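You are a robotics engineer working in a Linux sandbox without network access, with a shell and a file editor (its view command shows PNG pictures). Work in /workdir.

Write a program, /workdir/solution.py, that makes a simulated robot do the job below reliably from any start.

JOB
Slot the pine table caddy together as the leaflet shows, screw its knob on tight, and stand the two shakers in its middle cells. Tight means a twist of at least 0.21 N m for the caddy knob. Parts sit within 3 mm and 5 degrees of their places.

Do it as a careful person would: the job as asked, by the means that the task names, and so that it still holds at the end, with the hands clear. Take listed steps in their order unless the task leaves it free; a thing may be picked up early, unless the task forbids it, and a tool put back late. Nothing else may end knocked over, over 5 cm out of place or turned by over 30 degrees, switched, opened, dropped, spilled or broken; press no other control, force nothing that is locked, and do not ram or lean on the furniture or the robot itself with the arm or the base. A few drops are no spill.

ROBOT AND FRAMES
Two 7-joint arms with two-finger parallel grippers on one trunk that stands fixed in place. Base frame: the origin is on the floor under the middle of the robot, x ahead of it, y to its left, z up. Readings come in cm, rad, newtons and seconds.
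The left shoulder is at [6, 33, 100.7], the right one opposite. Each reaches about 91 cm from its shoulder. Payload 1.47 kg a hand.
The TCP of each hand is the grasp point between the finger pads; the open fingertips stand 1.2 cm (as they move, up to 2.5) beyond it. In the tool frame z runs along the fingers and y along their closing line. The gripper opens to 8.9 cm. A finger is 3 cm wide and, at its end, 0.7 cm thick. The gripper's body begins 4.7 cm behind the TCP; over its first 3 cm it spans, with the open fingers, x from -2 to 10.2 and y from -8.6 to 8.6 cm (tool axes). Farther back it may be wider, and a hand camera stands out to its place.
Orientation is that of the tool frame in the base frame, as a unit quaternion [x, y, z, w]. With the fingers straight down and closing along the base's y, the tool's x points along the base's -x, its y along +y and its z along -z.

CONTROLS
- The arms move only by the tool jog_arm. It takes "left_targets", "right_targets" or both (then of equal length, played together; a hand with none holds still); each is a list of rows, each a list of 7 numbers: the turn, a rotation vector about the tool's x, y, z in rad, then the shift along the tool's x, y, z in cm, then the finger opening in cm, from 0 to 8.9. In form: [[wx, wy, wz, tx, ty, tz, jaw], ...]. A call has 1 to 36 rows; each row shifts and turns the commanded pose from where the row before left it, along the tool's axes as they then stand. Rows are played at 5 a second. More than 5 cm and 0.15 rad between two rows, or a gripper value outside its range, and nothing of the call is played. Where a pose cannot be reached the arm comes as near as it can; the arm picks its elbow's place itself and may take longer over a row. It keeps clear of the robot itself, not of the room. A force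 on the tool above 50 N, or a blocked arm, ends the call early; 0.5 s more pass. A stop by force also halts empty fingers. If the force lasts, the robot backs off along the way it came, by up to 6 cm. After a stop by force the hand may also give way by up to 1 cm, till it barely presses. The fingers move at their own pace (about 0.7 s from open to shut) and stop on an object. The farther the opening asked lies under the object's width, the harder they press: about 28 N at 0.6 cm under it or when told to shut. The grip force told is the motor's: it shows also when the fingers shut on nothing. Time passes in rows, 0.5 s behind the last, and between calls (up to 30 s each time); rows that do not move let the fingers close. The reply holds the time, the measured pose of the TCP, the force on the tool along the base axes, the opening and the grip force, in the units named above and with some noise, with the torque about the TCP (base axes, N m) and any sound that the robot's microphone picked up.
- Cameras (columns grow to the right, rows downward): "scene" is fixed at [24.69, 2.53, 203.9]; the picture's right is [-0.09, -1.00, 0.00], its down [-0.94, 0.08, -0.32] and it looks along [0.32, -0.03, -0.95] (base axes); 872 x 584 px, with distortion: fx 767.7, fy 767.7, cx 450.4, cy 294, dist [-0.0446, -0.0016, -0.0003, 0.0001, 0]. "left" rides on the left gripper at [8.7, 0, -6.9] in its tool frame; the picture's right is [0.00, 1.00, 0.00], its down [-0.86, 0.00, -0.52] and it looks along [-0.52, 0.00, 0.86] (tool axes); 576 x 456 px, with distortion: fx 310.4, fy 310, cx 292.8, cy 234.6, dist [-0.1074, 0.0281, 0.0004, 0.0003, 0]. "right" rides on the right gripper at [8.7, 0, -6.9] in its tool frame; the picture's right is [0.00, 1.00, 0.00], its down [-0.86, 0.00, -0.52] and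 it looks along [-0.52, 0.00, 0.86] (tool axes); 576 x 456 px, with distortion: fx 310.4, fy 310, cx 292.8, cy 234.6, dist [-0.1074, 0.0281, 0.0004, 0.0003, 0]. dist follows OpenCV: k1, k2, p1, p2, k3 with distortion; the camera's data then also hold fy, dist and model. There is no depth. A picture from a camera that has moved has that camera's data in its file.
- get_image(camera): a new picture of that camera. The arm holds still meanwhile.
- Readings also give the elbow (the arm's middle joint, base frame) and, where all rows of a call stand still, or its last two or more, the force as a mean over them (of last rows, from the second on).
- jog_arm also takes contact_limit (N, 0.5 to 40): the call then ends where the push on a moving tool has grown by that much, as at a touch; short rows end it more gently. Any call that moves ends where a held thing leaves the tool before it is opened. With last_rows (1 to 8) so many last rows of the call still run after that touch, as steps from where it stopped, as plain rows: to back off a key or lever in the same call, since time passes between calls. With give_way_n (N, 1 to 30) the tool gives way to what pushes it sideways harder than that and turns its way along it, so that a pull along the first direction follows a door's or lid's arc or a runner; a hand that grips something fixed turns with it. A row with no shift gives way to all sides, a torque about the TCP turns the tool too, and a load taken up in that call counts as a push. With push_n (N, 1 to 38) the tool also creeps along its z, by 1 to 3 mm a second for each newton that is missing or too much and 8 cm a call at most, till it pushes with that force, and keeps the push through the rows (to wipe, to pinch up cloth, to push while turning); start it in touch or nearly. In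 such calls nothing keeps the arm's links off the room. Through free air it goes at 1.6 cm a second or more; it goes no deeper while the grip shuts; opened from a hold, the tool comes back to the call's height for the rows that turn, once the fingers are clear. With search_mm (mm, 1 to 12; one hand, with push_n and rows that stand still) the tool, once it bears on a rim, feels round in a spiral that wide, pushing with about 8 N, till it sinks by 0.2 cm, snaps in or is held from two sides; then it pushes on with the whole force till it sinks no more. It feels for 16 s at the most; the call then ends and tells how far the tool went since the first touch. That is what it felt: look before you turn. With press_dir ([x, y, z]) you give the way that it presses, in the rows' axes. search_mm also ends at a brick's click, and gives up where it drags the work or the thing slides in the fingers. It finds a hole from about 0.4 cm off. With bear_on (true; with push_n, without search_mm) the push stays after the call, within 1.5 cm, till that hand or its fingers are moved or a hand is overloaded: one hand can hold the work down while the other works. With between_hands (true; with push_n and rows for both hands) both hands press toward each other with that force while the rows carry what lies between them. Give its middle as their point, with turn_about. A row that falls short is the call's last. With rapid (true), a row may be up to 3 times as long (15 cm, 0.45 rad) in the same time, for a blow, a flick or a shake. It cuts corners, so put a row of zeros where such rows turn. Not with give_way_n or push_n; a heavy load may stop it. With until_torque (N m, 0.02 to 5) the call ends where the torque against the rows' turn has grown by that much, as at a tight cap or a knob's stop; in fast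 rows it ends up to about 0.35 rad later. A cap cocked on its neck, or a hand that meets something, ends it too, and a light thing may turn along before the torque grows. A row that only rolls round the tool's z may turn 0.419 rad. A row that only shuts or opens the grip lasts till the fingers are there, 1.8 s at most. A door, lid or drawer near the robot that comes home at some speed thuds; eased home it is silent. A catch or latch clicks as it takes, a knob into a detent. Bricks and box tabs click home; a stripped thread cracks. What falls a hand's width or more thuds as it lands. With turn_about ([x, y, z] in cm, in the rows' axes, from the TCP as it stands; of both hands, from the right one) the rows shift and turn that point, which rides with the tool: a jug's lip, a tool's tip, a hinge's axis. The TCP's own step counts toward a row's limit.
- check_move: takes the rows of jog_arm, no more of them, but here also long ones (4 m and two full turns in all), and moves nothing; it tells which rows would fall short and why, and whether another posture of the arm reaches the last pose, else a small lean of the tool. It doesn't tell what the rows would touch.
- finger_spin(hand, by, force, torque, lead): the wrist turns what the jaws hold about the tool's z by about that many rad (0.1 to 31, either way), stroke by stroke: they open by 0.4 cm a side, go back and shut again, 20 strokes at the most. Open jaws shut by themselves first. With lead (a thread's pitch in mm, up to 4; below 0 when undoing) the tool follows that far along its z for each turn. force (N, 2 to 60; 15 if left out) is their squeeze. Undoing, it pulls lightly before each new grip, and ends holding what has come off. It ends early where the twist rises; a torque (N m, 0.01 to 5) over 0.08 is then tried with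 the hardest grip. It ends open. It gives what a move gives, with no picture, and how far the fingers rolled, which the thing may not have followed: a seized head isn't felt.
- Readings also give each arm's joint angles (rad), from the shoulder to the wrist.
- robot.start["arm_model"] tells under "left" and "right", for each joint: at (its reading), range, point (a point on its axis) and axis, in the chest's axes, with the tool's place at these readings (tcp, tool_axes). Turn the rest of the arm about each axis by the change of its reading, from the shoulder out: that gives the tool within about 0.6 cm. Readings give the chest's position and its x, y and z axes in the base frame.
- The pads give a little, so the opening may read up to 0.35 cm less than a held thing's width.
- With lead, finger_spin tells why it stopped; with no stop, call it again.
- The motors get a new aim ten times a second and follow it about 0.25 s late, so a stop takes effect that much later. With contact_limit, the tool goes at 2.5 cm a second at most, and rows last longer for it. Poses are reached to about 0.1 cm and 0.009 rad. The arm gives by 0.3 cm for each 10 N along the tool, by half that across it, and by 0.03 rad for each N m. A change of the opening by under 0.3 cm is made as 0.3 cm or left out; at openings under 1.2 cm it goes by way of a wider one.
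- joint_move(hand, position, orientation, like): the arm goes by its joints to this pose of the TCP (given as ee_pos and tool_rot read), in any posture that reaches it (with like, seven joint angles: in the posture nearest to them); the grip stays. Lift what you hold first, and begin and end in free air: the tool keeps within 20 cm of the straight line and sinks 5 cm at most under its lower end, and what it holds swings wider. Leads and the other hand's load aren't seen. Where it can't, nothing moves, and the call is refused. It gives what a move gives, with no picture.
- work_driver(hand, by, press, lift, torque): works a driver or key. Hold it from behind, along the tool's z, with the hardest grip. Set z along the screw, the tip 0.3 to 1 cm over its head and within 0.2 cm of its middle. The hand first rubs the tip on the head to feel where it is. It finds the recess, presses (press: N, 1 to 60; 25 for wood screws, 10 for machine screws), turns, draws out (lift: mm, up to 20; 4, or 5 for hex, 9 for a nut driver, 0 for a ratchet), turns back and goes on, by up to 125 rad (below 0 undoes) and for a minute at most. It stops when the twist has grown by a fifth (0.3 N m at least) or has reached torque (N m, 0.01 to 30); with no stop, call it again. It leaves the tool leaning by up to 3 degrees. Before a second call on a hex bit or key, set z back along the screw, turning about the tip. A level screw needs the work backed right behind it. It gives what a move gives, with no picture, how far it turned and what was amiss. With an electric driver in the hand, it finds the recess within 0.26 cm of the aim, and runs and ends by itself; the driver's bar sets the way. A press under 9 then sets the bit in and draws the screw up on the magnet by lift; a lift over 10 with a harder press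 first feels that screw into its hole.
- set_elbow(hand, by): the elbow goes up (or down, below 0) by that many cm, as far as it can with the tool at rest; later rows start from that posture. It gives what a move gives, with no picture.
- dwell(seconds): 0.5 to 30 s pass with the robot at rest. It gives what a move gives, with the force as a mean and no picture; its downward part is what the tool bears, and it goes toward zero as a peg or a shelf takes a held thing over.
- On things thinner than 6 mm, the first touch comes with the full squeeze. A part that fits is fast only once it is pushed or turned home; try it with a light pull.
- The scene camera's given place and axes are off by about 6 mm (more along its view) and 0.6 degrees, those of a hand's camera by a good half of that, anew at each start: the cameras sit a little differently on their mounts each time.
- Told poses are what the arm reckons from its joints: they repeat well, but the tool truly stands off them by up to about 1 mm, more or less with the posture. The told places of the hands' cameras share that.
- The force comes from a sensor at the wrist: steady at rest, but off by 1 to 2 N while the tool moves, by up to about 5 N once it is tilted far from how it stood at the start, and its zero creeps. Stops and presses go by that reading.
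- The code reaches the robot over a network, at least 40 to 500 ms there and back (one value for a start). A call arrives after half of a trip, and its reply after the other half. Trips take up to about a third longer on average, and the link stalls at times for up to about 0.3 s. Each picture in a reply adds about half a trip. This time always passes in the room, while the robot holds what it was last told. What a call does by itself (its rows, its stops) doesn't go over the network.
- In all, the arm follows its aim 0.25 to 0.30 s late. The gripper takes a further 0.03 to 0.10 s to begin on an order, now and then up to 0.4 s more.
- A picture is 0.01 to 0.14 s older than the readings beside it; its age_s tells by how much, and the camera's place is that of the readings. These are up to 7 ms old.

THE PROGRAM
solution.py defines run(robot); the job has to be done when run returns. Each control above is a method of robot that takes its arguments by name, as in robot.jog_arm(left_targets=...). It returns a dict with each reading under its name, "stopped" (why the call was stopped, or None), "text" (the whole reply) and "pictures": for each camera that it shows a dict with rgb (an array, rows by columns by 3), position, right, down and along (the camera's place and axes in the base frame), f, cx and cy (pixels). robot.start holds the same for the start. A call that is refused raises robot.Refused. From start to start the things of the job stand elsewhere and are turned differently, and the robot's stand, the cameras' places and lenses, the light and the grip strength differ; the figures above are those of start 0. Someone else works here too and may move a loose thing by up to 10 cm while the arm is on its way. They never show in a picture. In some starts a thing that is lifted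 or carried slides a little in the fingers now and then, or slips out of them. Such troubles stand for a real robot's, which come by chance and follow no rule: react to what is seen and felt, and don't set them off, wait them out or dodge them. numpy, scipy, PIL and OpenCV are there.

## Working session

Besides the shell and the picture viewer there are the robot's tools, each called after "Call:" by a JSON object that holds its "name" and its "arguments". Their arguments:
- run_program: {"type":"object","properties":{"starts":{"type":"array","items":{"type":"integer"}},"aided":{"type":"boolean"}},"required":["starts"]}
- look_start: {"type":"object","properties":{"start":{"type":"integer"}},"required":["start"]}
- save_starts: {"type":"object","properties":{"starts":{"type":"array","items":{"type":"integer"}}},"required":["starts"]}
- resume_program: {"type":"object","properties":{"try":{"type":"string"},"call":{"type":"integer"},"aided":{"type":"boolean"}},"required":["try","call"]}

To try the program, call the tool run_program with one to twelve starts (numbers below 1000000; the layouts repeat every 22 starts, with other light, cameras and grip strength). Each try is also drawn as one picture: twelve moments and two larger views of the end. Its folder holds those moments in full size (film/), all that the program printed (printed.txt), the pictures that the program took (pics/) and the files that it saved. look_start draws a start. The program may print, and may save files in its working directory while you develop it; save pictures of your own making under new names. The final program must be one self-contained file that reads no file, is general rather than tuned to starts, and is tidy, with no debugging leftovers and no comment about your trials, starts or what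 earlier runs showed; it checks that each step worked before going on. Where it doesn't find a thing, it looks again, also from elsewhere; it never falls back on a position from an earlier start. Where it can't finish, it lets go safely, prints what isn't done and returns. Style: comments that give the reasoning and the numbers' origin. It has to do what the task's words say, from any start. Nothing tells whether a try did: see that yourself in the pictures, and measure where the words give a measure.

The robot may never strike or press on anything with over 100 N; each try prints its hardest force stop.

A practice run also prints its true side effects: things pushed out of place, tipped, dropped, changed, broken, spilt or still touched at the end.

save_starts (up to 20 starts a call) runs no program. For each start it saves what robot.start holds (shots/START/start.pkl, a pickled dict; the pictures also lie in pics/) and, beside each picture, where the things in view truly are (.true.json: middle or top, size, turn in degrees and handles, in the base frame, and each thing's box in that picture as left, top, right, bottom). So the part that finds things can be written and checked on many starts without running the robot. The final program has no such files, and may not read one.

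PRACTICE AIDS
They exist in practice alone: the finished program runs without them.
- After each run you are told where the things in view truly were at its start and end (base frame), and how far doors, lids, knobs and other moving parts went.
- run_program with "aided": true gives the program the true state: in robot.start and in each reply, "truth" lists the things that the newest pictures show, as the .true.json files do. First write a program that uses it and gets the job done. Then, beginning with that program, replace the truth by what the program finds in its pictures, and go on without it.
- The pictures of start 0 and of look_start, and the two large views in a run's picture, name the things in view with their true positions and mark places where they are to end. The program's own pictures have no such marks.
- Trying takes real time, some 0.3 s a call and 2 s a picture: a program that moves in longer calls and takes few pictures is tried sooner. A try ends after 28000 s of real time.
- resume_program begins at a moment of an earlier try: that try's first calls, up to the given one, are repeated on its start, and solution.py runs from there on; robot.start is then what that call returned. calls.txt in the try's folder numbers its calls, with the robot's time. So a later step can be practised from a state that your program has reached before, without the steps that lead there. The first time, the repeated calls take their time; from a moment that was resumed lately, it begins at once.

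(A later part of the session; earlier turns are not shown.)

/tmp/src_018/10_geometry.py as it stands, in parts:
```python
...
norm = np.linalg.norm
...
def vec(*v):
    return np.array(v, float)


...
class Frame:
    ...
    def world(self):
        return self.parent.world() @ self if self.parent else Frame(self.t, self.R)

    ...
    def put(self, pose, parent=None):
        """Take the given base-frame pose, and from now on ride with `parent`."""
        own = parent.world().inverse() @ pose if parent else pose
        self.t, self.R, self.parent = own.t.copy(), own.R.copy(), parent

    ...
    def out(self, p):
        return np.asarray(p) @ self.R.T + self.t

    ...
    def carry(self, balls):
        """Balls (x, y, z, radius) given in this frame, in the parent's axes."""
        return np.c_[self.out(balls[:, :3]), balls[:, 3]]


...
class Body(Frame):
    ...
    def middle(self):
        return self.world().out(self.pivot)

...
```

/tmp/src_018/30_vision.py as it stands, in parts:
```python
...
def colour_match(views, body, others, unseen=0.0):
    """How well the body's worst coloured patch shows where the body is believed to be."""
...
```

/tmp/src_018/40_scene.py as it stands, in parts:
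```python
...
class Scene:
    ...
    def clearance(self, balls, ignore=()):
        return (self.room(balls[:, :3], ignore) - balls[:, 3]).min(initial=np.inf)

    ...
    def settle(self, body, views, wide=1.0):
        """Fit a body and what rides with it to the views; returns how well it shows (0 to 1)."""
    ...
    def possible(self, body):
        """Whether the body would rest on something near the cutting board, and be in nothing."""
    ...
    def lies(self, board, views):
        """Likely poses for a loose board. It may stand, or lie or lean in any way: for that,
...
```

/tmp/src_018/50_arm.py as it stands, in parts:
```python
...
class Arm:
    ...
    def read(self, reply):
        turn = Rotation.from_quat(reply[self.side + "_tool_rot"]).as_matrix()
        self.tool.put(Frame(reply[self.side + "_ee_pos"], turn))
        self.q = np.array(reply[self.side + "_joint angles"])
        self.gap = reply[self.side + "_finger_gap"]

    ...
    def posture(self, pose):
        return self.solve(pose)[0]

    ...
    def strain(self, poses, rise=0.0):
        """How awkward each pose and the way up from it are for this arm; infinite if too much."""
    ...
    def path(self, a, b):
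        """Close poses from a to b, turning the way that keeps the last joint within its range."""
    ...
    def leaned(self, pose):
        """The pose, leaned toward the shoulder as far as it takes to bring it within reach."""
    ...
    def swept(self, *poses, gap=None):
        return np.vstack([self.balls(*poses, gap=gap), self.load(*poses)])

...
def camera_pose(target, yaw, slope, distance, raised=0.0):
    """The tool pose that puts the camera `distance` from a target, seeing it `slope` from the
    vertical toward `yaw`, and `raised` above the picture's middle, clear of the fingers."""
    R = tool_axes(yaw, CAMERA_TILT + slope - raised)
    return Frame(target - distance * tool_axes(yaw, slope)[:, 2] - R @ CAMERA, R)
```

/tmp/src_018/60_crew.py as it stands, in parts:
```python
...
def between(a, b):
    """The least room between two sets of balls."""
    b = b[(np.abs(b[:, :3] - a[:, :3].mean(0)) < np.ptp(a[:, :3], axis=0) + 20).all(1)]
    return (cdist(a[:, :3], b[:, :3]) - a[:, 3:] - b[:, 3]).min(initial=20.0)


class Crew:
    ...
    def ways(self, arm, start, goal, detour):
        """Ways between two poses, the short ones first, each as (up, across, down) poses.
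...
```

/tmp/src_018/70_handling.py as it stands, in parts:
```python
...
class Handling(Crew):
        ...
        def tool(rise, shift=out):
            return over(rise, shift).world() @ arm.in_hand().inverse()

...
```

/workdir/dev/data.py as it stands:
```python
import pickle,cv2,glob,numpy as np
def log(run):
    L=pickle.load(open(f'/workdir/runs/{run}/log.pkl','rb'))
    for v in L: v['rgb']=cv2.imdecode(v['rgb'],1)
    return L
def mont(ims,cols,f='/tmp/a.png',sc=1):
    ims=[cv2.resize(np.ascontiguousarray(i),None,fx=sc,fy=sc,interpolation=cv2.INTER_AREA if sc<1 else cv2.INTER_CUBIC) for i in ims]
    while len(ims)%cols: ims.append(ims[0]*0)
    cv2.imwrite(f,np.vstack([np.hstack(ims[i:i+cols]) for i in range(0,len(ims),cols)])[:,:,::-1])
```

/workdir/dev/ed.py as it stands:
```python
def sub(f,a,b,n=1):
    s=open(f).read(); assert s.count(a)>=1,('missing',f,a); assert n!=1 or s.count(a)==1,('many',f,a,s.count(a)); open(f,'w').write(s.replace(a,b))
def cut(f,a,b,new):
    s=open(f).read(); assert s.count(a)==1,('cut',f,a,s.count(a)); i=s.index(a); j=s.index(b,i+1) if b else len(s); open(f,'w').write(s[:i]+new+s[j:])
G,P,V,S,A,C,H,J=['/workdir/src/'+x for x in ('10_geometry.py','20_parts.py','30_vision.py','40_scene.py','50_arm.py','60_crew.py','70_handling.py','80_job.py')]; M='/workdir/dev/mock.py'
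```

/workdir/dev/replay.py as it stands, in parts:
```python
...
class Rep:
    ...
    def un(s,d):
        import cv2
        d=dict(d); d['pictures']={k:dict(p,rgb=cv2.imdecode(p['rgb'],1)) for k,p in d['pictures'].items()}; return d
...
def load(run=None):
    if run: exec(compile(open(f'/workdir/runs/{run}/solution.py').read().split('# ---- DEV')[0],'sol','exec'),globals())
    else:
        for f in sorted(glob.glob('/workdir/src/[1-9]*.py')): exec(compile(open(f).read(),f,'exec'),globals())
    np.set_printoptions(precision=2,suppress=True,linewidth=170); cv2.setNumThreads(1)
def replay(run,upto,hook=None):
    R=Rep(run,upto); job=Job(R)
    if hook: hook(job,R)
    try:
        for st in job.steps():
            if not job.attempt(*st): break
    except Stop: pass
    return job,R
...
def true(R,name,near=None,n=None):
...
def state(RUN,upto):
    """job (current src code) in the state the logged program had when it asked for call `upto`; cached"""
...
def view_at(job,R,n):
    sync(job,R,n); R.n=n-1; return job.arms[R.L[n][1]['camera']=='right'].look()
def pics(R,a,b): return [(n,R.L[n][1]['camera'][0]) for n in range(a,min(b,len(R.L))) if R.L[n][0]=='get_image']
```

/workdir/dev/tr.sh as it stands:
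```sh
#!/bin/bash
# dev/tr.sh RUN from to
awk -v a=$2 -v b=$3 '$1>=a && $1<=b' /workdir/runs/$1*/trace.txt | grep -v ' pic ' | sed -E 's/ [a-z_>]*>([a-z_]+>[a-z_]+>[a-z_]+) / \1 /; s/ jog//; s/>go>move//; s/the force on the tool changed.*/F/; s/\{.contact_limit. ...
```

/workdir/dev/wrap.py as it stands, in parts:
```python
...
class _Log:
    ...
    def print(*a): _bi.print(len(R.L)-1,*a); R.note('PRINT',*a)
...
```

View /workdir/runs/018_start55/film.png

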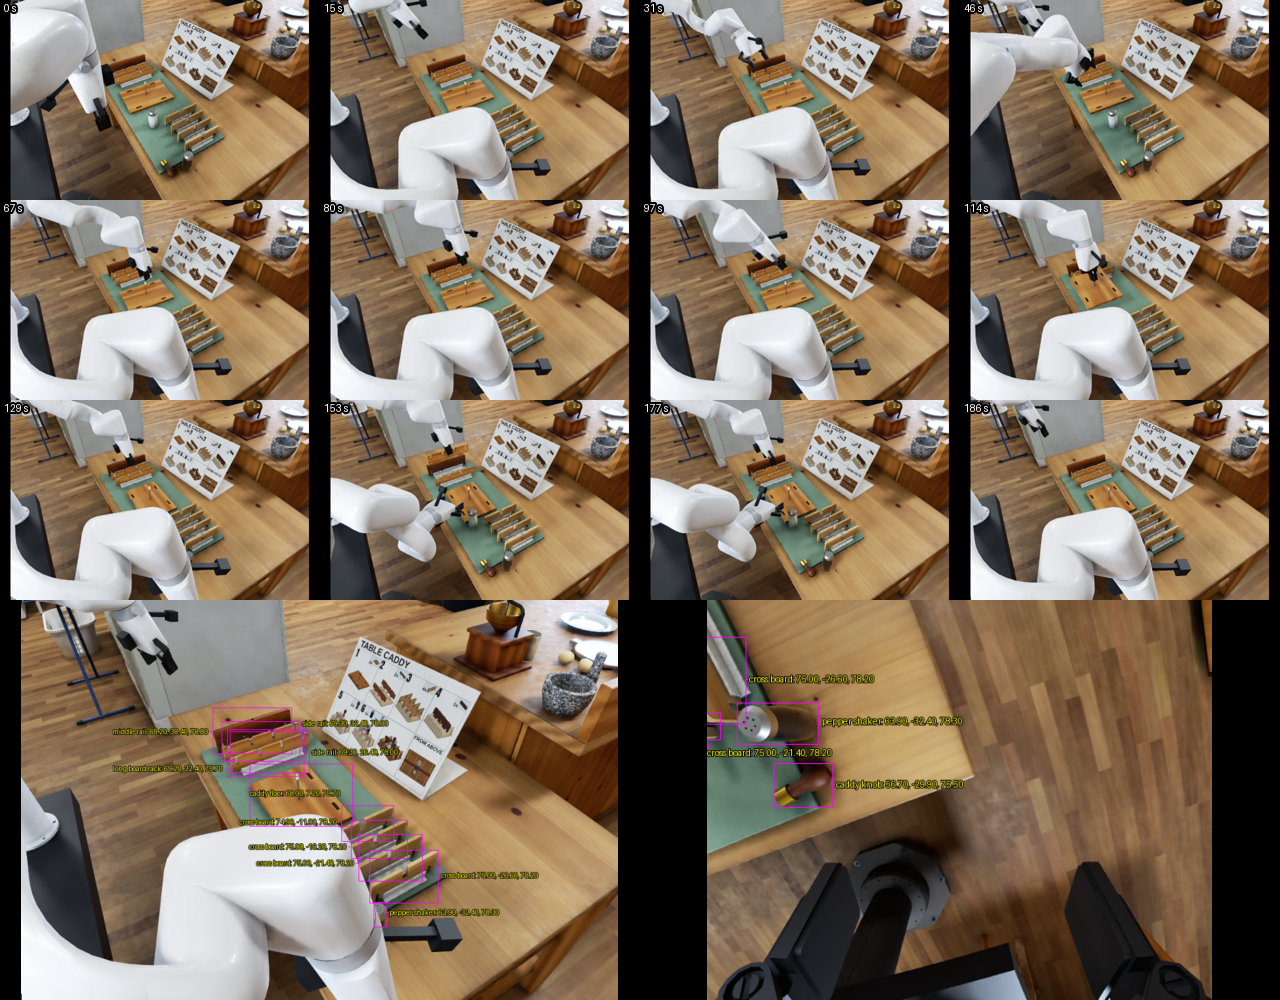

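```bash
cd /workdir; cat > /tmp/t2.py <<'E'
exec(open('/workdir/dev/replay.py').read())
job,R=state('018_start55',70)
for n,c in pics(R,50,70):
    t=true(R,'floor',n=n); print(n,c,t['centre'],t['yaw'])
s=job.scene; a=job.arms[1]; print(a.tool.t,a.tool.R[:,2],a.q,a.posture(a.tool))
print([(b.name,b.world().t) for b in (s.floor,s.knob,*s.shakers)])
goal=a.arms if 0 else a.leaned(camera_pose(s.mat.out((-9,19,0)),0,0,43)); print(goal.t,a.strain([goal]))
start=a.tool.world(); other=a.other.swept(); print('apart',between(a.swept(start),other))
for way in list(job.ways(a,start,goal,True))[:40:4]:
    up,across,down=([a.path(x,y) for x,y in zip(p,p[1:])] for p in way)
    print(round(s.clearance(a.swept(*sum(across,[a.leaned(way[1][0])]))),1),round(between(a.swept(*sum(up+across+down,[])[::-2]),other),1),end=' | ')
E
python /tmp/t2.py 2>&1 | tail -20; cat /tmp/r1.txt | cut -c1-170 | head -50
```

```text
lay the caddy floor ready: the caddy floor slipped out of the fingers
slot in side rail 1: the caddy isn't where it was
slot in side rail 1: there is no free way for the right hand
stop at 70 jog_arm
51 l [61.9, 9.4, 81.7] 89.0
56 l [61.9, 9.3, 79.7] 90.0
58 l [68.5, 7.3, 79.7] 90.0
67 l [68.0, 7.2, 79.7] 90.0
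68 r [68.0, 7.2, 79.7] 90.0
[56.62  1.37 84.34] [ 0.77  0.53 -0.36] [ 0.58  0.73  0.02  2.29  0.   -1.08 -0.01] [ 0.6   0.73  0.    2.29 -0.   -1.08  0.  ]
[('caddy floor', array([61.81,  9.37, 74.85])), ('knob', array([ 56.12, -26.33,  76.26])), ('shaker', array([ 63.88, -32.52,  72.95])), ('shaker', array([62.18, -7.41, 74.71]))]
[ 56.25  25.37 107.37] [3.55]
apart 20.0
3.1 -3.1 | 18.7 -3.5 | 24.9 -3.6 | 29.9 -3.6 | 35.1 -3.6 | 14.1 -3.1 | 14.1 -3.1 | 14.1 -3.1 | 14.1 -3.1 | 14.1 -3.1 | 1 END torque 0.31 t 633 jm 9 in caddy 10 [array([ 0.02, -3.58,  1.4 ]), array([0.  , 3.56, 1.4 ])]
2 END torque 0.31 t 655 jm 10 in caddy 10 [array([0.01, 3.56, 1.4 ]), array([ 0.  , -3.59,  1.4 ])]
3 END torque 0.32 t 607 jm 10 in caddy 10 [array([-0.01, -3.55,  1.4 ]), array([-0.01,  3.55,  1.4 ])]
6 END torque 0.31 t 611 jm 8 in caddy 10 [array([-0.02,  3.56,  1.4 ]), array([ 0.01, -3.55,  1.4 ])]
   !! call 212 SHORT ('right', (np.float64(10.847833526414592), np.float64(0.797845152753969)), array([ 0.86,  0.1 , -0.13,  2.52,  3.05,  0.65, -3.05]))
screw the knob tight: the right hand didn't arrive: fell short
8 END torque 0.32 t 607 jm 8 in caddy 10 [array([-0.01,  3.57,  1.4 ]), array([-0.  , -3.56,  1.4 ])]
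9 END torque 0.31 t 636 jm 12 in caddy 10 [array([-0.02, -3.6 ,  1.4 ]), array([-0.02,  3.53,  1.4 ])]
11 END torque 0.31 t 612 jm 9 in caddy 10 [array([0.01, 3.55, 1.4 ]), array([ 0.01, -3.56,  1.4 ])]
12 END torque 0.31 t 609 jm 8 in caddy 10 [array([-0.01,  3.56,  1.4 ]), array([ 0.02, -3.56,  1.4 ])]
13 END torque 0.31 t 636 jm 9 in caddy 10 [array([ 0.02, -3.55,  1.4 ]), array([-0.  ,  3.55,  1.4 ])]
14 END torque 0.31 t 562 jm 6 in caddy 10 [array([ 0.  , -3.55,  1.4 ]), array([-0.  ,  3.56,  1.4 ])]
15 END torque 0.31 t 624 jm 7 in caddy 10 [array([-0.  ,  3.55,  1.4 ]), array([-0.  , -3.54,  1.4 ])]
16 END torque 0.31 t 621 jm 7 in caddy 10 [array([-0.01,  3.56,  1.4 ]), array([ 0.02, -3.55,  1.4 ])]
17 END torque 0.31 t 632 jm 10 in caddy 10 [array([-0.01,  3.54,  1.4 ]), array([ 0.02, -3.55,  1.4 ])]
18 END torque 0.31 t 591 jm 10 in caddy 10 [array([-0.02,  3.56,  1.4 ]), array([ 0.  , -3.55,  1.4 ])]
19 END torque 0.31 t 599 jm 8 in caddy 10 [array([ 0.  , -3.56,  1.4 ]), array([-0.01,  3.55,  1.4 ])]
21 END torque 0.31 t 616 jm 10 in caddy 10 [array([-0.02,  3.54,  1.4 ]), array([-0.01, -3.56,  1.4 ])]
```

```bash
cd /workdir; cat /tmp/d7.txt /tmp/d12.txt /tmp/d18.txt | cut -c1-230; awk '!s[$0]++' /tmp/d07.txt | cut -c1-200 | head -12
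```

```text
7 s9 r0 ok ho0 t86 cpu18 [-13.21 -43.74   0.18] [ 0.98 -0.19  0.07]
7 s9 r1 FAIL ho0 t59 cpu48 [-11.35  -5.11   4.61] [ 0.61 -0.3  -0.73] | there is no way to put the knob aside
7 s11 r0 FAIL ho0 t63 cpu138 [-14.8  -18.34   1.9 ] [ 0.   -1.   -0.02] | there is no way to put the shaker aside
7 s11 r1 ok ho0 t145 cpu56 [-13.15 -23.63   1.9 ] [ 0.43  0.9  -0.02] | [-3.67  2.29  6.2 ] [-0. -0.  1.]
7 s12 r0 ok ho0 t41 cpu6 
12 s2 r0 ok ho1 t90 cpu22 [-2.95 12.52  1.68] [ 0.05 -0.99 -0.12] | !! call 74 HIT side rail in side rail -0.16
12 s2 r1 ok ho1 t94 cpu24 [1.74 7.97 1.75] [-0.09 -0.99 -0.12]
12 s2 r2 ok ho0 t347 cpu169 [ 0.52 24.28  2.18] [-0.03 -0.92  0.39] | DRAGGED side rail [-5. -0.] [-0.03 -0.92  0.39] | the side rail is nowhere to be seen
12 s3 r0 ok ho0 t58 cpu17 [-13.93   0.01   4.2 ] [-0.  0.  1.]
12 s3 r1 ok ho1 t100 cpu42 [ 0.59 22.62  2.5 ] [-0. -1.  0.]
12 s3 r2 ok ho0 t75 cpu26 [-10.98   4.63   4.21] [0.   0.25 0.97]
12 s4 r0 ok ho1 t131 cpu36 [-6.43 15.77  0.67] [ 0.    1.   -0.09] | DRAGGED cross board [-5. -0.] [ 0.    1.   -0.09]
12 s4 r1 ok ho0 t76 cpu17 [-6.83  9.61  8.35] [0.09 0.16 0.98]
12 s4 r2 ok ho0 t78 cpu27 [-6.33 11.13  5.44] [-0.33  0.38  0.87]
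12 s7 r0 ok ho0 t120 cpu58 [  5.84 -30.27   2.5 ] [-0. -1.  0.] | DRAGGED cross board [-0. -5.] [ 0.   -0.01  1.  ] | !! call 200 HIT cross board in side rail -0.39 | [ -7.38 -10.71   4.4 ] [ 0. -0.  1.]
12 s7 r1 ok ho1 t87 cpu30 [ -7.08 -15.3    2.63] [ 0.11 -0.88  0.47]
12 s7 r2 ok ho0 t47 cpu7 [ -7.44 -10.71   4.4 ] [-0. -0.  1.]
12 s8 r0 ok ho1 t101 cpu34 [ 1.15 34.55  2.23] [ 0.12 -0.9  -0.42]
12 s8 r1 ok ho1 t94 cpu34 [-2.38 15.8   4.58] [-0.04  0.81  0.58]
12 s8 r2 ok ho1 t101 cpu33 [-3.43 16.28  2.1 ] [-0.05  0.97 -0.25]
12 s9 r0 FAIL ho0 t445 cpu249 [-12.23 -14.77   2.22] [ 0.65 -0.69  0.31] | the knob couldn't be taken | grasp off centre knob -0.38 | grasp off centre knob -0.25 | grasp off centre side rail -0.86 | grasp off centre side rail -0.8
12 s9 r1 FAIL ho0 t247 cpu89 [-10.95 -26.61   1.38] [-0.97  0.22  0.07] | the knob couldn't be taken | !! call 295 HIT knob in salt shaker -0.70 | !! call 302 HIT right hand in middle rail -0.47 | !! call 307 HIT right hand in mid
12 s9 r2 FAIL ho0 t47 cpu50 [-10.    -7.63   5.1 ] [-0.47  0.15  0.87] | there is no way to put the knob aside
18 s2 r0 FAIL ho1 t74 cpu23 [-1.57 12.1   3.68] [-0.26  0.96 -0.08] | ns) | ~~~~~~~~~^^^^^^^^^^^^^^^^^^^^^^^^^^^^^^^^^ | File "/workdir/src/50_arm.py", line 205, in play | stopped = self.call("jog_arm", **{self.side + "_targets": 
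18 s2 r1 ok ho0 t89 cpu28 [ 0.5  22.44  2.94] [-0.    0.62  0.79] | DRAGGED side rail [-5. -0.] [ 0.04 -0.    1.  ]
18 s2 r2 FAIL ho0 t244 cpu292 [-3.8   0.43  1.8 ] [0. 1. 0.] | the side rail is nowhere to be seen
18 s3 r0 FAIL ho1 t77 cpu25 [ 1.34 22.9   2.5 ] [-0. -1.  0.] | ns) | ~~~~~~~~~^^^^^^^^^^^^^^^^^^^^^^^^^^^^^^^^^ | File "/workdir/src/50_arm.py", line 205, in play | stopped = self.call("jog_arm", **{self.side + "_targets": rows[f
18 s3 r1 FAIL ho1 t82 cpu32 [-7.12  9.99  3.86] [ 0.26 -0.92  0.29] | ns) | ~~~~~~~~~^^^^^^^^^^^^^^^^^^^^^^^^^^^^^^^^^ | File "/workdir/src/50_arm.py", line 205, in play | stopped = self.call("jog_arm", **{self.side + "_targets": 
18 s3 r2 ok ho0 t74 cpu11 [-11.59   2.46   4.2 ] [-0. -0.  1.]
18 s5 r0 ok ho1 t96 cpu33 [-3.6  -3.91  5.25] [ 0.41 -0.91  0.01]
18 s5 r1 ok ho0 t68 cpu25 [-5.43 -0.73  9.  ] [ 0. -0.  1.]
18 s5 r2 ok ho1 t106 cpu26 [  2.13 -13.28   4.95] [-0.5  -0.86  0.15]
18 s6 r0 ok ho0 t64 cpu24 [ -4.52 -10.39   6.03] [ 0.2  -0.01  0.98] | !! call 146 HIT cross board in side rail -0.21
18 s6 r1 ok ho0 t29 cpu4 
18 s6 r2 ok ho1 t158 cpu64 [  4.95 -19.26   3.43] [ 0.   -0.36  0.93] | DRAGGED cross board [-2. -1.] [ 0.   -0.61  0.79] | DRAGGED cross board [-4. -4.] [ 0.07 -0.86  0.51]
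18 s8 r0 ok ho1 t97 cpu47 [-0.26 29.97  2.8 ] [ 0. -1. -0.]
18 s8 r1 ok ho1 t100 cpu37 [-2.5   2.36  8.1 ] [-0. -1. -0.]
18 s8 r2 ok ho1 t97 cpu39 [ 0.08 28.95  2.8 ] [ 0. -1.  0.]
18 s9 r0 ok ho0 t71 cpu16 [ -7.38 -27.49   1.38] [-0.43 -0.9   0.07]
18 s9 r1 ok ho0 t70 cpu17 [ -4.75 -23.11   1.38] [-0.43 -0.9   0.07]
18 s9 r2 ok ho0 t74 cpu16 [ -7.49 -27.24   1.38] [ 0.78 -0.62  0.07]
   SLIP cross board
   fell to mat [  2.52 -36.66   0.82] axes up [-0.    0.83 -0.56]
slot in cross board 4: the cross board slipped out of the fingers
LIES 4 []
FIND cross board 0.44 0.69
FIND cross board 0.00 0.69
FIND cross board 0.47 19.94
slot in cross board 4: the cross board is nowhere to be seen
FIND cross board 0.00 19.94
FIND cross board 0.47 19.97
FIND cross board 0.00 19.97
FIND cross board 0.47 19.96
```

```bash
cd /workdir; cat > /tmp/t3.py <<'E'
exec(open('/workdir/dev/replay.py').read())
load()
import glob
# unexplained jumps of things between pictures
for run in sorted(glob.glob('/workdir/runs/01[678]_*')):
    run=run.split('/')[-1]; R=Rep(run,99999); last={}; heldat=-9
    for n,(name,k,r) in enumerate(R.L):
        if isinstance(r,str): continue
        if name in('jog_arm','joint_move'):
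            tips=[(n,np.array(r[h+'_ee_pos'])) for h in('left','right') if r[h+'_gripper_force']>3]
            last.setdefault('grips',[]).extend(tips)
        if name!='get_image': continue
        ts=r.get('truth') or []; ts=ts if isinstance(ts,list) else sum([v if isinstance(v,list) else v.get('things',[]) for v in ts.values()],[])
        for t in ts:
            nm=t['name']
            if nm in('side rail','cross board'): continue
            c=np.array(t['centre'])
            if nm in last and norm(c-last[nm][1])>1.5:
                n0,c0=last[nm]
                if not any(m>=n0-1 and min(norm(p-c0),norm(p-c))<10 for m,p in last.get('grips',[])): print(run,nm,n0,n,c0,c-c0,t['yaw'])
            last[nm]=(n,c)
E
python /tmp/t3.py 2>&1 | tail -30
cat > /tmp/t4.py <<'E'
exec(open('/workdir/dev/replay.py').read())
load()
ims=[]
for run,a,b in (('018_start44',66,80),('018_start52',141,155)):
    R=Rep(run,99999); P=pics(R,a,b)[:4]; print(run,P)
    for n,c in P[1:4]:
        r=R.un(R.L[n][2]); ims.append(list(r['pictures'].values())[0]['rgb'])
    r=R.L[P[2][0]][2]; ts=r['truth']; ts=ts if isinstance(ts,list) else sum([v if isinstance(v,list) else v.get('things',[]) for v in ts.values()],[])
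    print([(t['name'],t['centre'],t['yaw'],t['tilt']) for t in ts if t['tilt']>3 and 'knob' not in t['name']])
mont(ims,3,'/tmp/a.png',0.9)
E
python /tmp/t4.py
```

```text
017_start23 caddy floor 22 25 [71.9  3.8 79.7] [-6.6  2.2  0. ] 84.0
018_start55 caddy floor 56 58 [61.9  9.3 79.7] [ 6.6 -2.   0. ] 90.0
018_start57 caddy floor 78 80 [61.   8.  79.7] [7.  0.3 0. ] -91.0
018_start44 [(70, 'l'), (72, 'r'), (74, 'l'), (76, 'l')]
[('side rail', [70.2, 27.0, 77.0], -1.0, 56), ('side rail', [70.0, 24.1, 78.0], -1.0, 8)]
018_start52 [(145, 'l'), (147, 'r'), (149, 'r'), (151, 'r')]
[('cross board', [73.9, -20.0, 77.2], -1.0, 90)]
```

View /tmp/a.png

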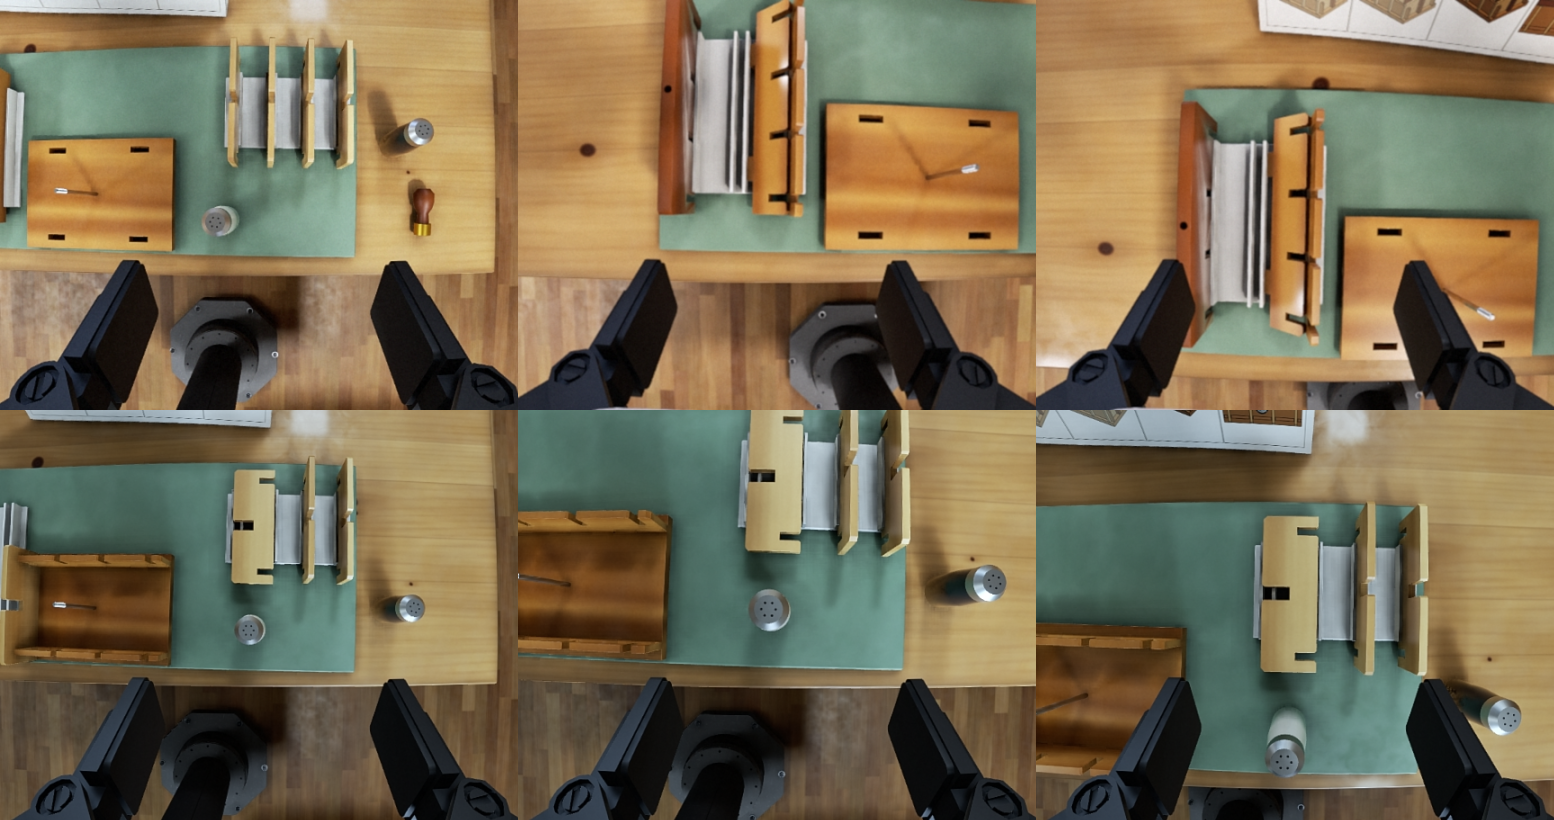

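```bash
cd /workdir; cat > /tmp/t5.py <<'E'
exec(open('/workdir/dev/replay.py').read())
job,R=state('018_start52',149); s=job.scene
views=[view_at(job,R,n) for n in (145,147,149,151)]
b=s.cross_boards[1]; print(b in s.known,[x.name for x in s.known])
T=vec(73.9,-20,77.2)
for k,(pose,tip) in enumerate(list(s.lies(b,views))):
    b.put(pose); b.tipped=True; m=b.middle(); sc=s.settle(b,views,.6)
    p=b.world(); ign=[s.backdrop,b]
    print(k,'%.1f -> %.1f'%(norm(m-T),norm(b.middle()-T)),p.R[2],'score %.2f edges %.2f n%d col %.2f'%(sc,*s.scores[b],colour_match(views,b,s.known)),s.possible(b),'%.2f'%s.clearance(p.carry(b.balls),ign))
E
python /tmp/t5.py 2>&1 | tail -18; dev/tr.sh 018_start52 150 165 | cut -c1-140 | head -12
```

```text
slot in cross board 2: the right hand didn't arrive: it fell short
stop at 140 jog_arm
True ['cutting board', 'caddy floor', 'long rack', 'short rack', 'side rail', 'side rail', 'middle rail', 'cross board', 'cross board', 'cross board', 'cross board', 'knob', 'shaker', 'shaker']
0 6.5 -> 6.0 [0.14 0.   0.99] score 0.00 edges 0.12 n642 col 0.16 True -0.58
1 40.7 -> 39.3 [-0.08 -0.2   0.98] score 0.20 edges 0.20 n418 col 0.97 True -0.54
2 18.8 -> 19.0 [-0.05  0.04  1.  ] score 0.05 edges 0.22 n538 col 0.25 True -0.59
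3 21.1 -> 21.8 [-0.02 -0.04  1.  ] score 0.36 edges 0.36 n574 col 0.88 True 0.51
4 30.4 -> 31.4 [0.19 0.37 0.91] score 0.35 edges 0.40 n83 col 1.00 False -4.87
5 31.2 -> 31.2 [0.03 0.17 0.98] score 0.00 edges 0.00 n0 col 0.00 False -5.38
6 27.5 -> 26.9 [0.34 0.04 0.94] score 0.24 edges 0.24 n525 col 1.00 False -2.65
7 28.8 -> 28.3 [-0.03 -0.24 -0.97] score 0.00 edges 0.28 n128 col 0.00 False -3.31
8 30.0 -> 30.4 [-0.31  0.26  0.91] score 0.23 edges 0.26 n72 col 1.00 False -6.94
9 29.4 -> 30.2 [-0.03 -0.37 -0.93] score 0.00 edges 0.24 n95 col 0.00 False -2.51
10 26.9 -> 27.6 [ 0.3  -0.2  -0.93] score 0.00 edges 0.00 n0 col 0.00 False -7.70
11 30.2 -> 30.8 [ 0.56 -0.24 -0.8 ] score 0.00 edges 0.19 n118 col 0.00 False -9.42
12 25.4 -> 25.4 [-0.39 -0.61  0.68] score 0.16 edges 0.53 n411 col 0.29 False 2.94
13 23.4 -> 23.3 [0.53 0.42 0.73] score 0.35 edges 0.35 n643 col 0.93 False -4.85
150 t323 r _attempt>take_stock>locate>overview>travel>_play2  p 66.8 -21.2 97.3 g 8.8 F 0.4 0.0 0.6 q 0.1 0.1 0.0 2.0 -0.2 0.4 0.4 
152 t334 l _attempt>take_stock>locate>overview>travel>_play2  p 62.3 9.0 97.3 g 8.8 F 0.6 1.9 0.5 q -0.1 0.2 0.6 1.9 -0.6 0.5 0.9 
154 t337 r _attempt>take_stock>locate>overview>travel>_play2  p 53.0 -8.8 97.4 g 8.8 F 0.4 0.1 0.6 q 0.3 -0.0 0.1 2.2 -0.5 0.5 0.9 
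156 t350 l _attempt>take_stock>locate>overview>travel>_play2  p 58.1 42.2 102.3 g 8.8 F 0.5 1.8 0.4 q -0.3 -0.1 0.1 2.2 0.2 0.5 -0.3 
158 t354 r _attempt>take_stock>locate>overview>travel>_play2  p 56.3 -43.8 102.3 g 8.8 F 0.1 0.3 0.2 q 0.2 -0.2 -0.5 2.3 0.0 0.5 -0.2 
160 t367 joi l travel>swing_over>swing_to  p 52.4 14.2 97.3 g 8.8 F 0.5 1.8 0.3 q 0.4 -0.1 0.0 2.3 -0.4 0.4 0.8 
161 t368 l _attempt>take_stock>locate>overview>travel>_play2  p 52.5 14.3 97.3 g 8.8 F 0.6 1.8 0.3 q 0.4 -0.1 0.0 2.3 -0.4 0.4 0.8 
163 t371 r _attempt>take_stock>locate>overview>travel>_play2  p 66.8 -21.9 97.4 g 8.8 F 0.3 0.2 0.4 q 0.4 0.1 -0.2 2.0 -0.1 0.4 0.3 
164 t371 PRINT slot in cross board 2: the cross board is nowhere to be seen
165 t382 l _attempt>take_stock>overview>travel>_play2  p 56.4 19.2 107.3 g 8.8 F 0.2 1.6 0.5 q 0.4 -0.2 -0.0 2.1 -0.2 0.6 0.4 
```

```bash
cd /workdir; python - <<'E'
exec(open('dev/ed.py').read())
sub('dev/replay.py',""".split('# ---- DEV')[0],'sol','exec'),globals())""",""".replace('# ---- DEV LOGGING','_=r\"\"\"').replace("_bi.print('time',R.t,'calls',len(R.L))",'\"\"\"'),'sol','exec'),globals())""")
E
rm -f /tmp/st_018*; python /tmp/t5.py 2>&1 | tail -18
```

```text
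INJECT [5, 9]
slot in cross board 2: the cross board slipped out of the fingers
stop at 149 get_image
False ['cutting board', 'caddy floor', 'long rack', 'short rack', 'side rail', 'side rail', 'middle rail', 'cross board', 'cross board', 'cross board', 'knob', 'shaker', 'shaker']
0 6.5 -> 6.0 [0.14 0.   0.99] score 0.00 edges 0.12 n642 col 0.16 True -0.58
1 40.7 -> 39.3 [-0.08 -0.2   0.98] score 0.20 edges 0.21 n415 col 0.97 True -0.53
2 18.8 -> 19.1 [-0.04  0.05  1.  ] score 0.05 edges 0.22 n552 col 0.25 True -0.60
3 21.1 -> 21.8 [-0.02 -0.04  1.  ] score 0.36 edges 0.36 n574 col 0.88 True 0.52
4 30.4 -> 31.5 [0.19 0.37 0.91] score 0.35 edges 0.40 n75 col 1.00 False -4.90
5 31.2 -> 31.2 [0.03 0.17 0.98] score 0.00 edges 0.00 n0 col 0.00 False -5.38
6 27.5 -> 26.9 [0.33 0.04 0.94] score 0.24 edges 0.24 n529 col 1.00 False -2.65
7 28.8 -> 28.5 [-0.07 -0.22 -0.97] score 0.00 edges 0.32 n27 col 0.00 False -4.06
8 30.0 -> 30.4 [-0.31  0.26  0.92] score 0.21 edges 0.24 n70 col 1.00 False -6.93
9 29.4 -> 30.1 [-0.03 -0.36 -0.93] score 0.00 edges 0.21 n70 col 0.00 False -2.48
10 26.9 -> 27.6 [ 0.3  -0.2  -0.93] score 0.00 edges 0.00 n0 col 0.00 False -7.70
11 30.2 -> 30.7 [ 0.55 -0.24 -0.8 ] score 0.00 edges 0.19 n116 col 0.00 False -9.35
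12 25.4 -> 25.4 [-0.39 -0.61  0.68] score 0.16 edges 0.53 n411 col 0.29 False 2.94
13 23.4 -> 23.3 [0.53 0.42 0.73] score 0.35 edges 0.35 n643 col 0.93 False -4.85
```

```bash
cd /workdir; dev/tr.sh 018_start50 246 254 | cut -c1-170; grep -h -i -E "thud|sound|heard" runs/018_start50/trace.txt | cut -c1-60,200-330 | tail -3; echo; dev/tr.sh 018_start62 200 207 | cut -c1-170;  dev/tr.sh 018_start62 350 358 | cut -c1-170; cat > /tmp/t4.py <<'E'
exec(open('/workdir/dev/replay.py').read())
load()
ims=[]
for run,ns in (('018_start62',(214,222,366)),('018_start47',(386,392,460))):
    R=Rep(run,99999)
    for a in ns:
        n,c=pics(R,a,a+30)[0]; r=R.un(R.L[n][2]); ims.append(list(r['pictures'].values())[0]['rgb'])
        t=true(R,'knob' if '62' in run else 'salt',n=n); print(run,n,t['centre'],t['yaw'],t['tilt'])
mont(ims,3,'/tmp/a.png',0.9)
E
python /tmp/t4.py
```

```text
247 t471 l _attempt>place_knob>bring>fit_in>take>close_on>_play2  p 61.4 49.4 81.3 g 5.2 F 0.0 0.3 -0.4 q 0.1 0.9 -0.6 1.2 0.3 1.4 -0.4 
248 t474 l _attempt>place_knob>bring>fit_in>take>close_on>move>_play2 c6 p 61.4 49.4 76.9 g 5.2 F -0.1 0.4 -0.4 q 0.1 0.9 -0.6 1.2 0.4 1.3 -0.5 
249 t476 l _attempt>place_knob>bring>fit_in>take>close_on>set_jaw>_play2  p 61.4 49.4 76.9 g 3.1 F 0.0 0.7 -0.5 q 0.1 0.9 -0.6 1.2 0.4 1.3 -0.5 
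250 t477 l _attempt>place_knob>bring>fit_in>take>_play2  p 61.5 49.4 79.4 g 3.1 F -0.1 0.2 -1.2 q 0.1 0.9 -0.6 1.2 0.4 1.4 -0.5 
251 t480 l _attempt>place_knob>bring>fit_in>travel>_play2  p 61.7 42.1 93.5 g 4.2 F 0.4 -0.1 -0.5 q 0.4 0.4 -0.7 1.6 0.2 1.2 -0.6  heard: thud
252 t481 dwe r _attempt>place_knob>bring>fit_in>travel>_play2  p 42.3 6.2 101.6 g 8.8 F -0.5 -0.2 0.8 q 0.4 -0.1 0.5 2.2 -1.0 0.6 1.5  heard: thud
253 t483 l _attempt>place_knob>bring>fit_in>travel>_play2  p 61.7 42.1 93.6 g 0.0 F 0.5 0.1 -0.2 q 0.4 0.4 -0.7 1.6 0.2 1.2 -0.6 
253 t483 PRINT put the knob on the post: the knob slipped out of the fingers
254 t485 l _attempt>let_go_of_all>move>_play2  p 61.6 42.1 99.0 g 1.4 F 0.2 0.3 -0.5 q 0.4 0.4 -0.7 1.4 0.2 1.3 -0.6 
251 t480 jog l _attempt>place_knob>bring>fit_in>travel>go>mo
252 t481 dwe r _attempt>place_knob>bring>fit_in>travel>go>mo

200 t385 joint_move REFUSED it found no way there; nothing moved
201 t385 joint_move REFUSED it found no way there; nothing moved
202 t385 joint_move REFUSED it found no way there; nothing moved
203 t385 joint_move REFUSED it found no way there; nothing moved
204 t387 r _attempt>place_knob>bring>fit_in>travel>_play2  p 59.1 -27.3 99.1 g 4.2 F -0.6 -0.1 -0.2 q 0.3 -0.0 -0.3 2.0 0.3 0.7 2.8  heard: thud
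205 t388 dwe r _attempt>place_knob>bring>fit_in>travel>_play2  p 59.1 -27.3 99.1 g 4.2 F -0.4 -0.1 0.2 q 0.3 -0.0 -0.3 2.0 0.3 0.7 2.8 
206 t390 r _attempt>place_knob>bring>fit_in>travel>_play2  p 59.1 -27.3 99.1 g 0.0 F -0.5 -0.2 0.1 q 0.3 -0.0 -0.3 2.0 0.3 0.7 2.8 
206 t390 PRINT put the knob on the post: the knob slipped out of the fingers
207 t392 r _attempt>let_go_of_all>move>_play2  p 59.1 -27.3 104.6 g 1.4 F -0.4 -0.1 0.2 q 0.3 -0.0 -0.3 1.9 0.3 0.9 2.9 
350 t686 r _attempt>place_knob>bring>fit_in>lower>feel>move>_play2 c5 p 63.7 5.3 89.9 g 2.7 F -0.5 -0.5 0.5 q 0.0 1.3 0.4 0.9 1.3 1.6 -2.1 STOP stopped in row 5 (right ha
351 t688 r _attempt>place_knob>bring>fit_in>lower>feel>move>_play2 c5 p 63.7 5.3 89.8 g 2.7 F -0.6 -1.2 2.4 q 0.0 1.3 0.4 0.9 1.3 1.6 -2.1 STOP stopped in row 4 (right ha
352 t689 r _attempt>place_knob>bring>fit_in>move>_play2  p 63.7 5.3 90.3 g 2.7 F -0.2 -0.1 -0.4 q 0.0 1.3 0.4 0.9 1.3 1.6 -2.1 
353 t690 r _attempt>place_knob>bring>fit_in>move>_play2  p 63.8 5.4 90.2 g 2.7 F -0.3 -0.2 -0.4 q 0.0 1.3 0.4 0.9 1.3 1.6 -2.1 
354 t692 r _attempt>place_knob>bring>fit_in>lower>feel>move>_play2 c5 p 63.8 5.4 89.9 g 2.7 F -0.2 -0.7 1.0 q 0.0 1.3 0.4 0.9 1.3 1.6 -2.1 STOP stopped in row 6 (right ha
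355 t693 r _attempt>place_knob>bring>fit_in>lower>feel>move>_play2 c5 p 63.8 5.4 89.9 g 2.7 F -0.6 -0.8 2.2 q 0.0 1.3 0.4 0.9 1.3 1.6 -2.1 STOP stopped in row 4 (right ha
356 t694 r _attempt>place_knob>bring>fit_in>move>_play2  p 63.8 5.4 89.9 g 0.0 F -0.3 -0.5 0.3 q 0.0 1.3 0.4 0.9 1.3 1.6 -2.1 STOP stopped in row 1 (right hand): the held
357 t695 dwe r _attempt>place_knob>bring>fit_in>move>_play2  p 63.8 5.4 89.9 g 0.0 F -0.2 -0.2 0.2 q 0.0 1.3 0.4 0.9 1.3 1.6 -2.1 
357 t695 PRINT put the knob on the post: the knob slipped out of the fingers
358 t697 r _attempt>let_go_of_all>move>_play2  p 63.8 5.4 95.4 g 1.4 F -0.2 0.0 0.3 q -0.0 1.1 0.4 1.0 1.3 1.5 -2.1 
018_start62 214 [57.8, -25.1, 76.1] 74.0 86
018_start62 225 [57.8, -25.0, 76.1] 62.0 86
018_start62 367 [59.0, 16.5, 79.7] 40.0 180
018_start47 386 [70.9, 16.7, 77.8] -125.0 111
018_start47 393 [70.9, 16.7, 77.8] -125.0 111
018_start47 460 [70.9, 16.7, 77.8] -125.0 111
```

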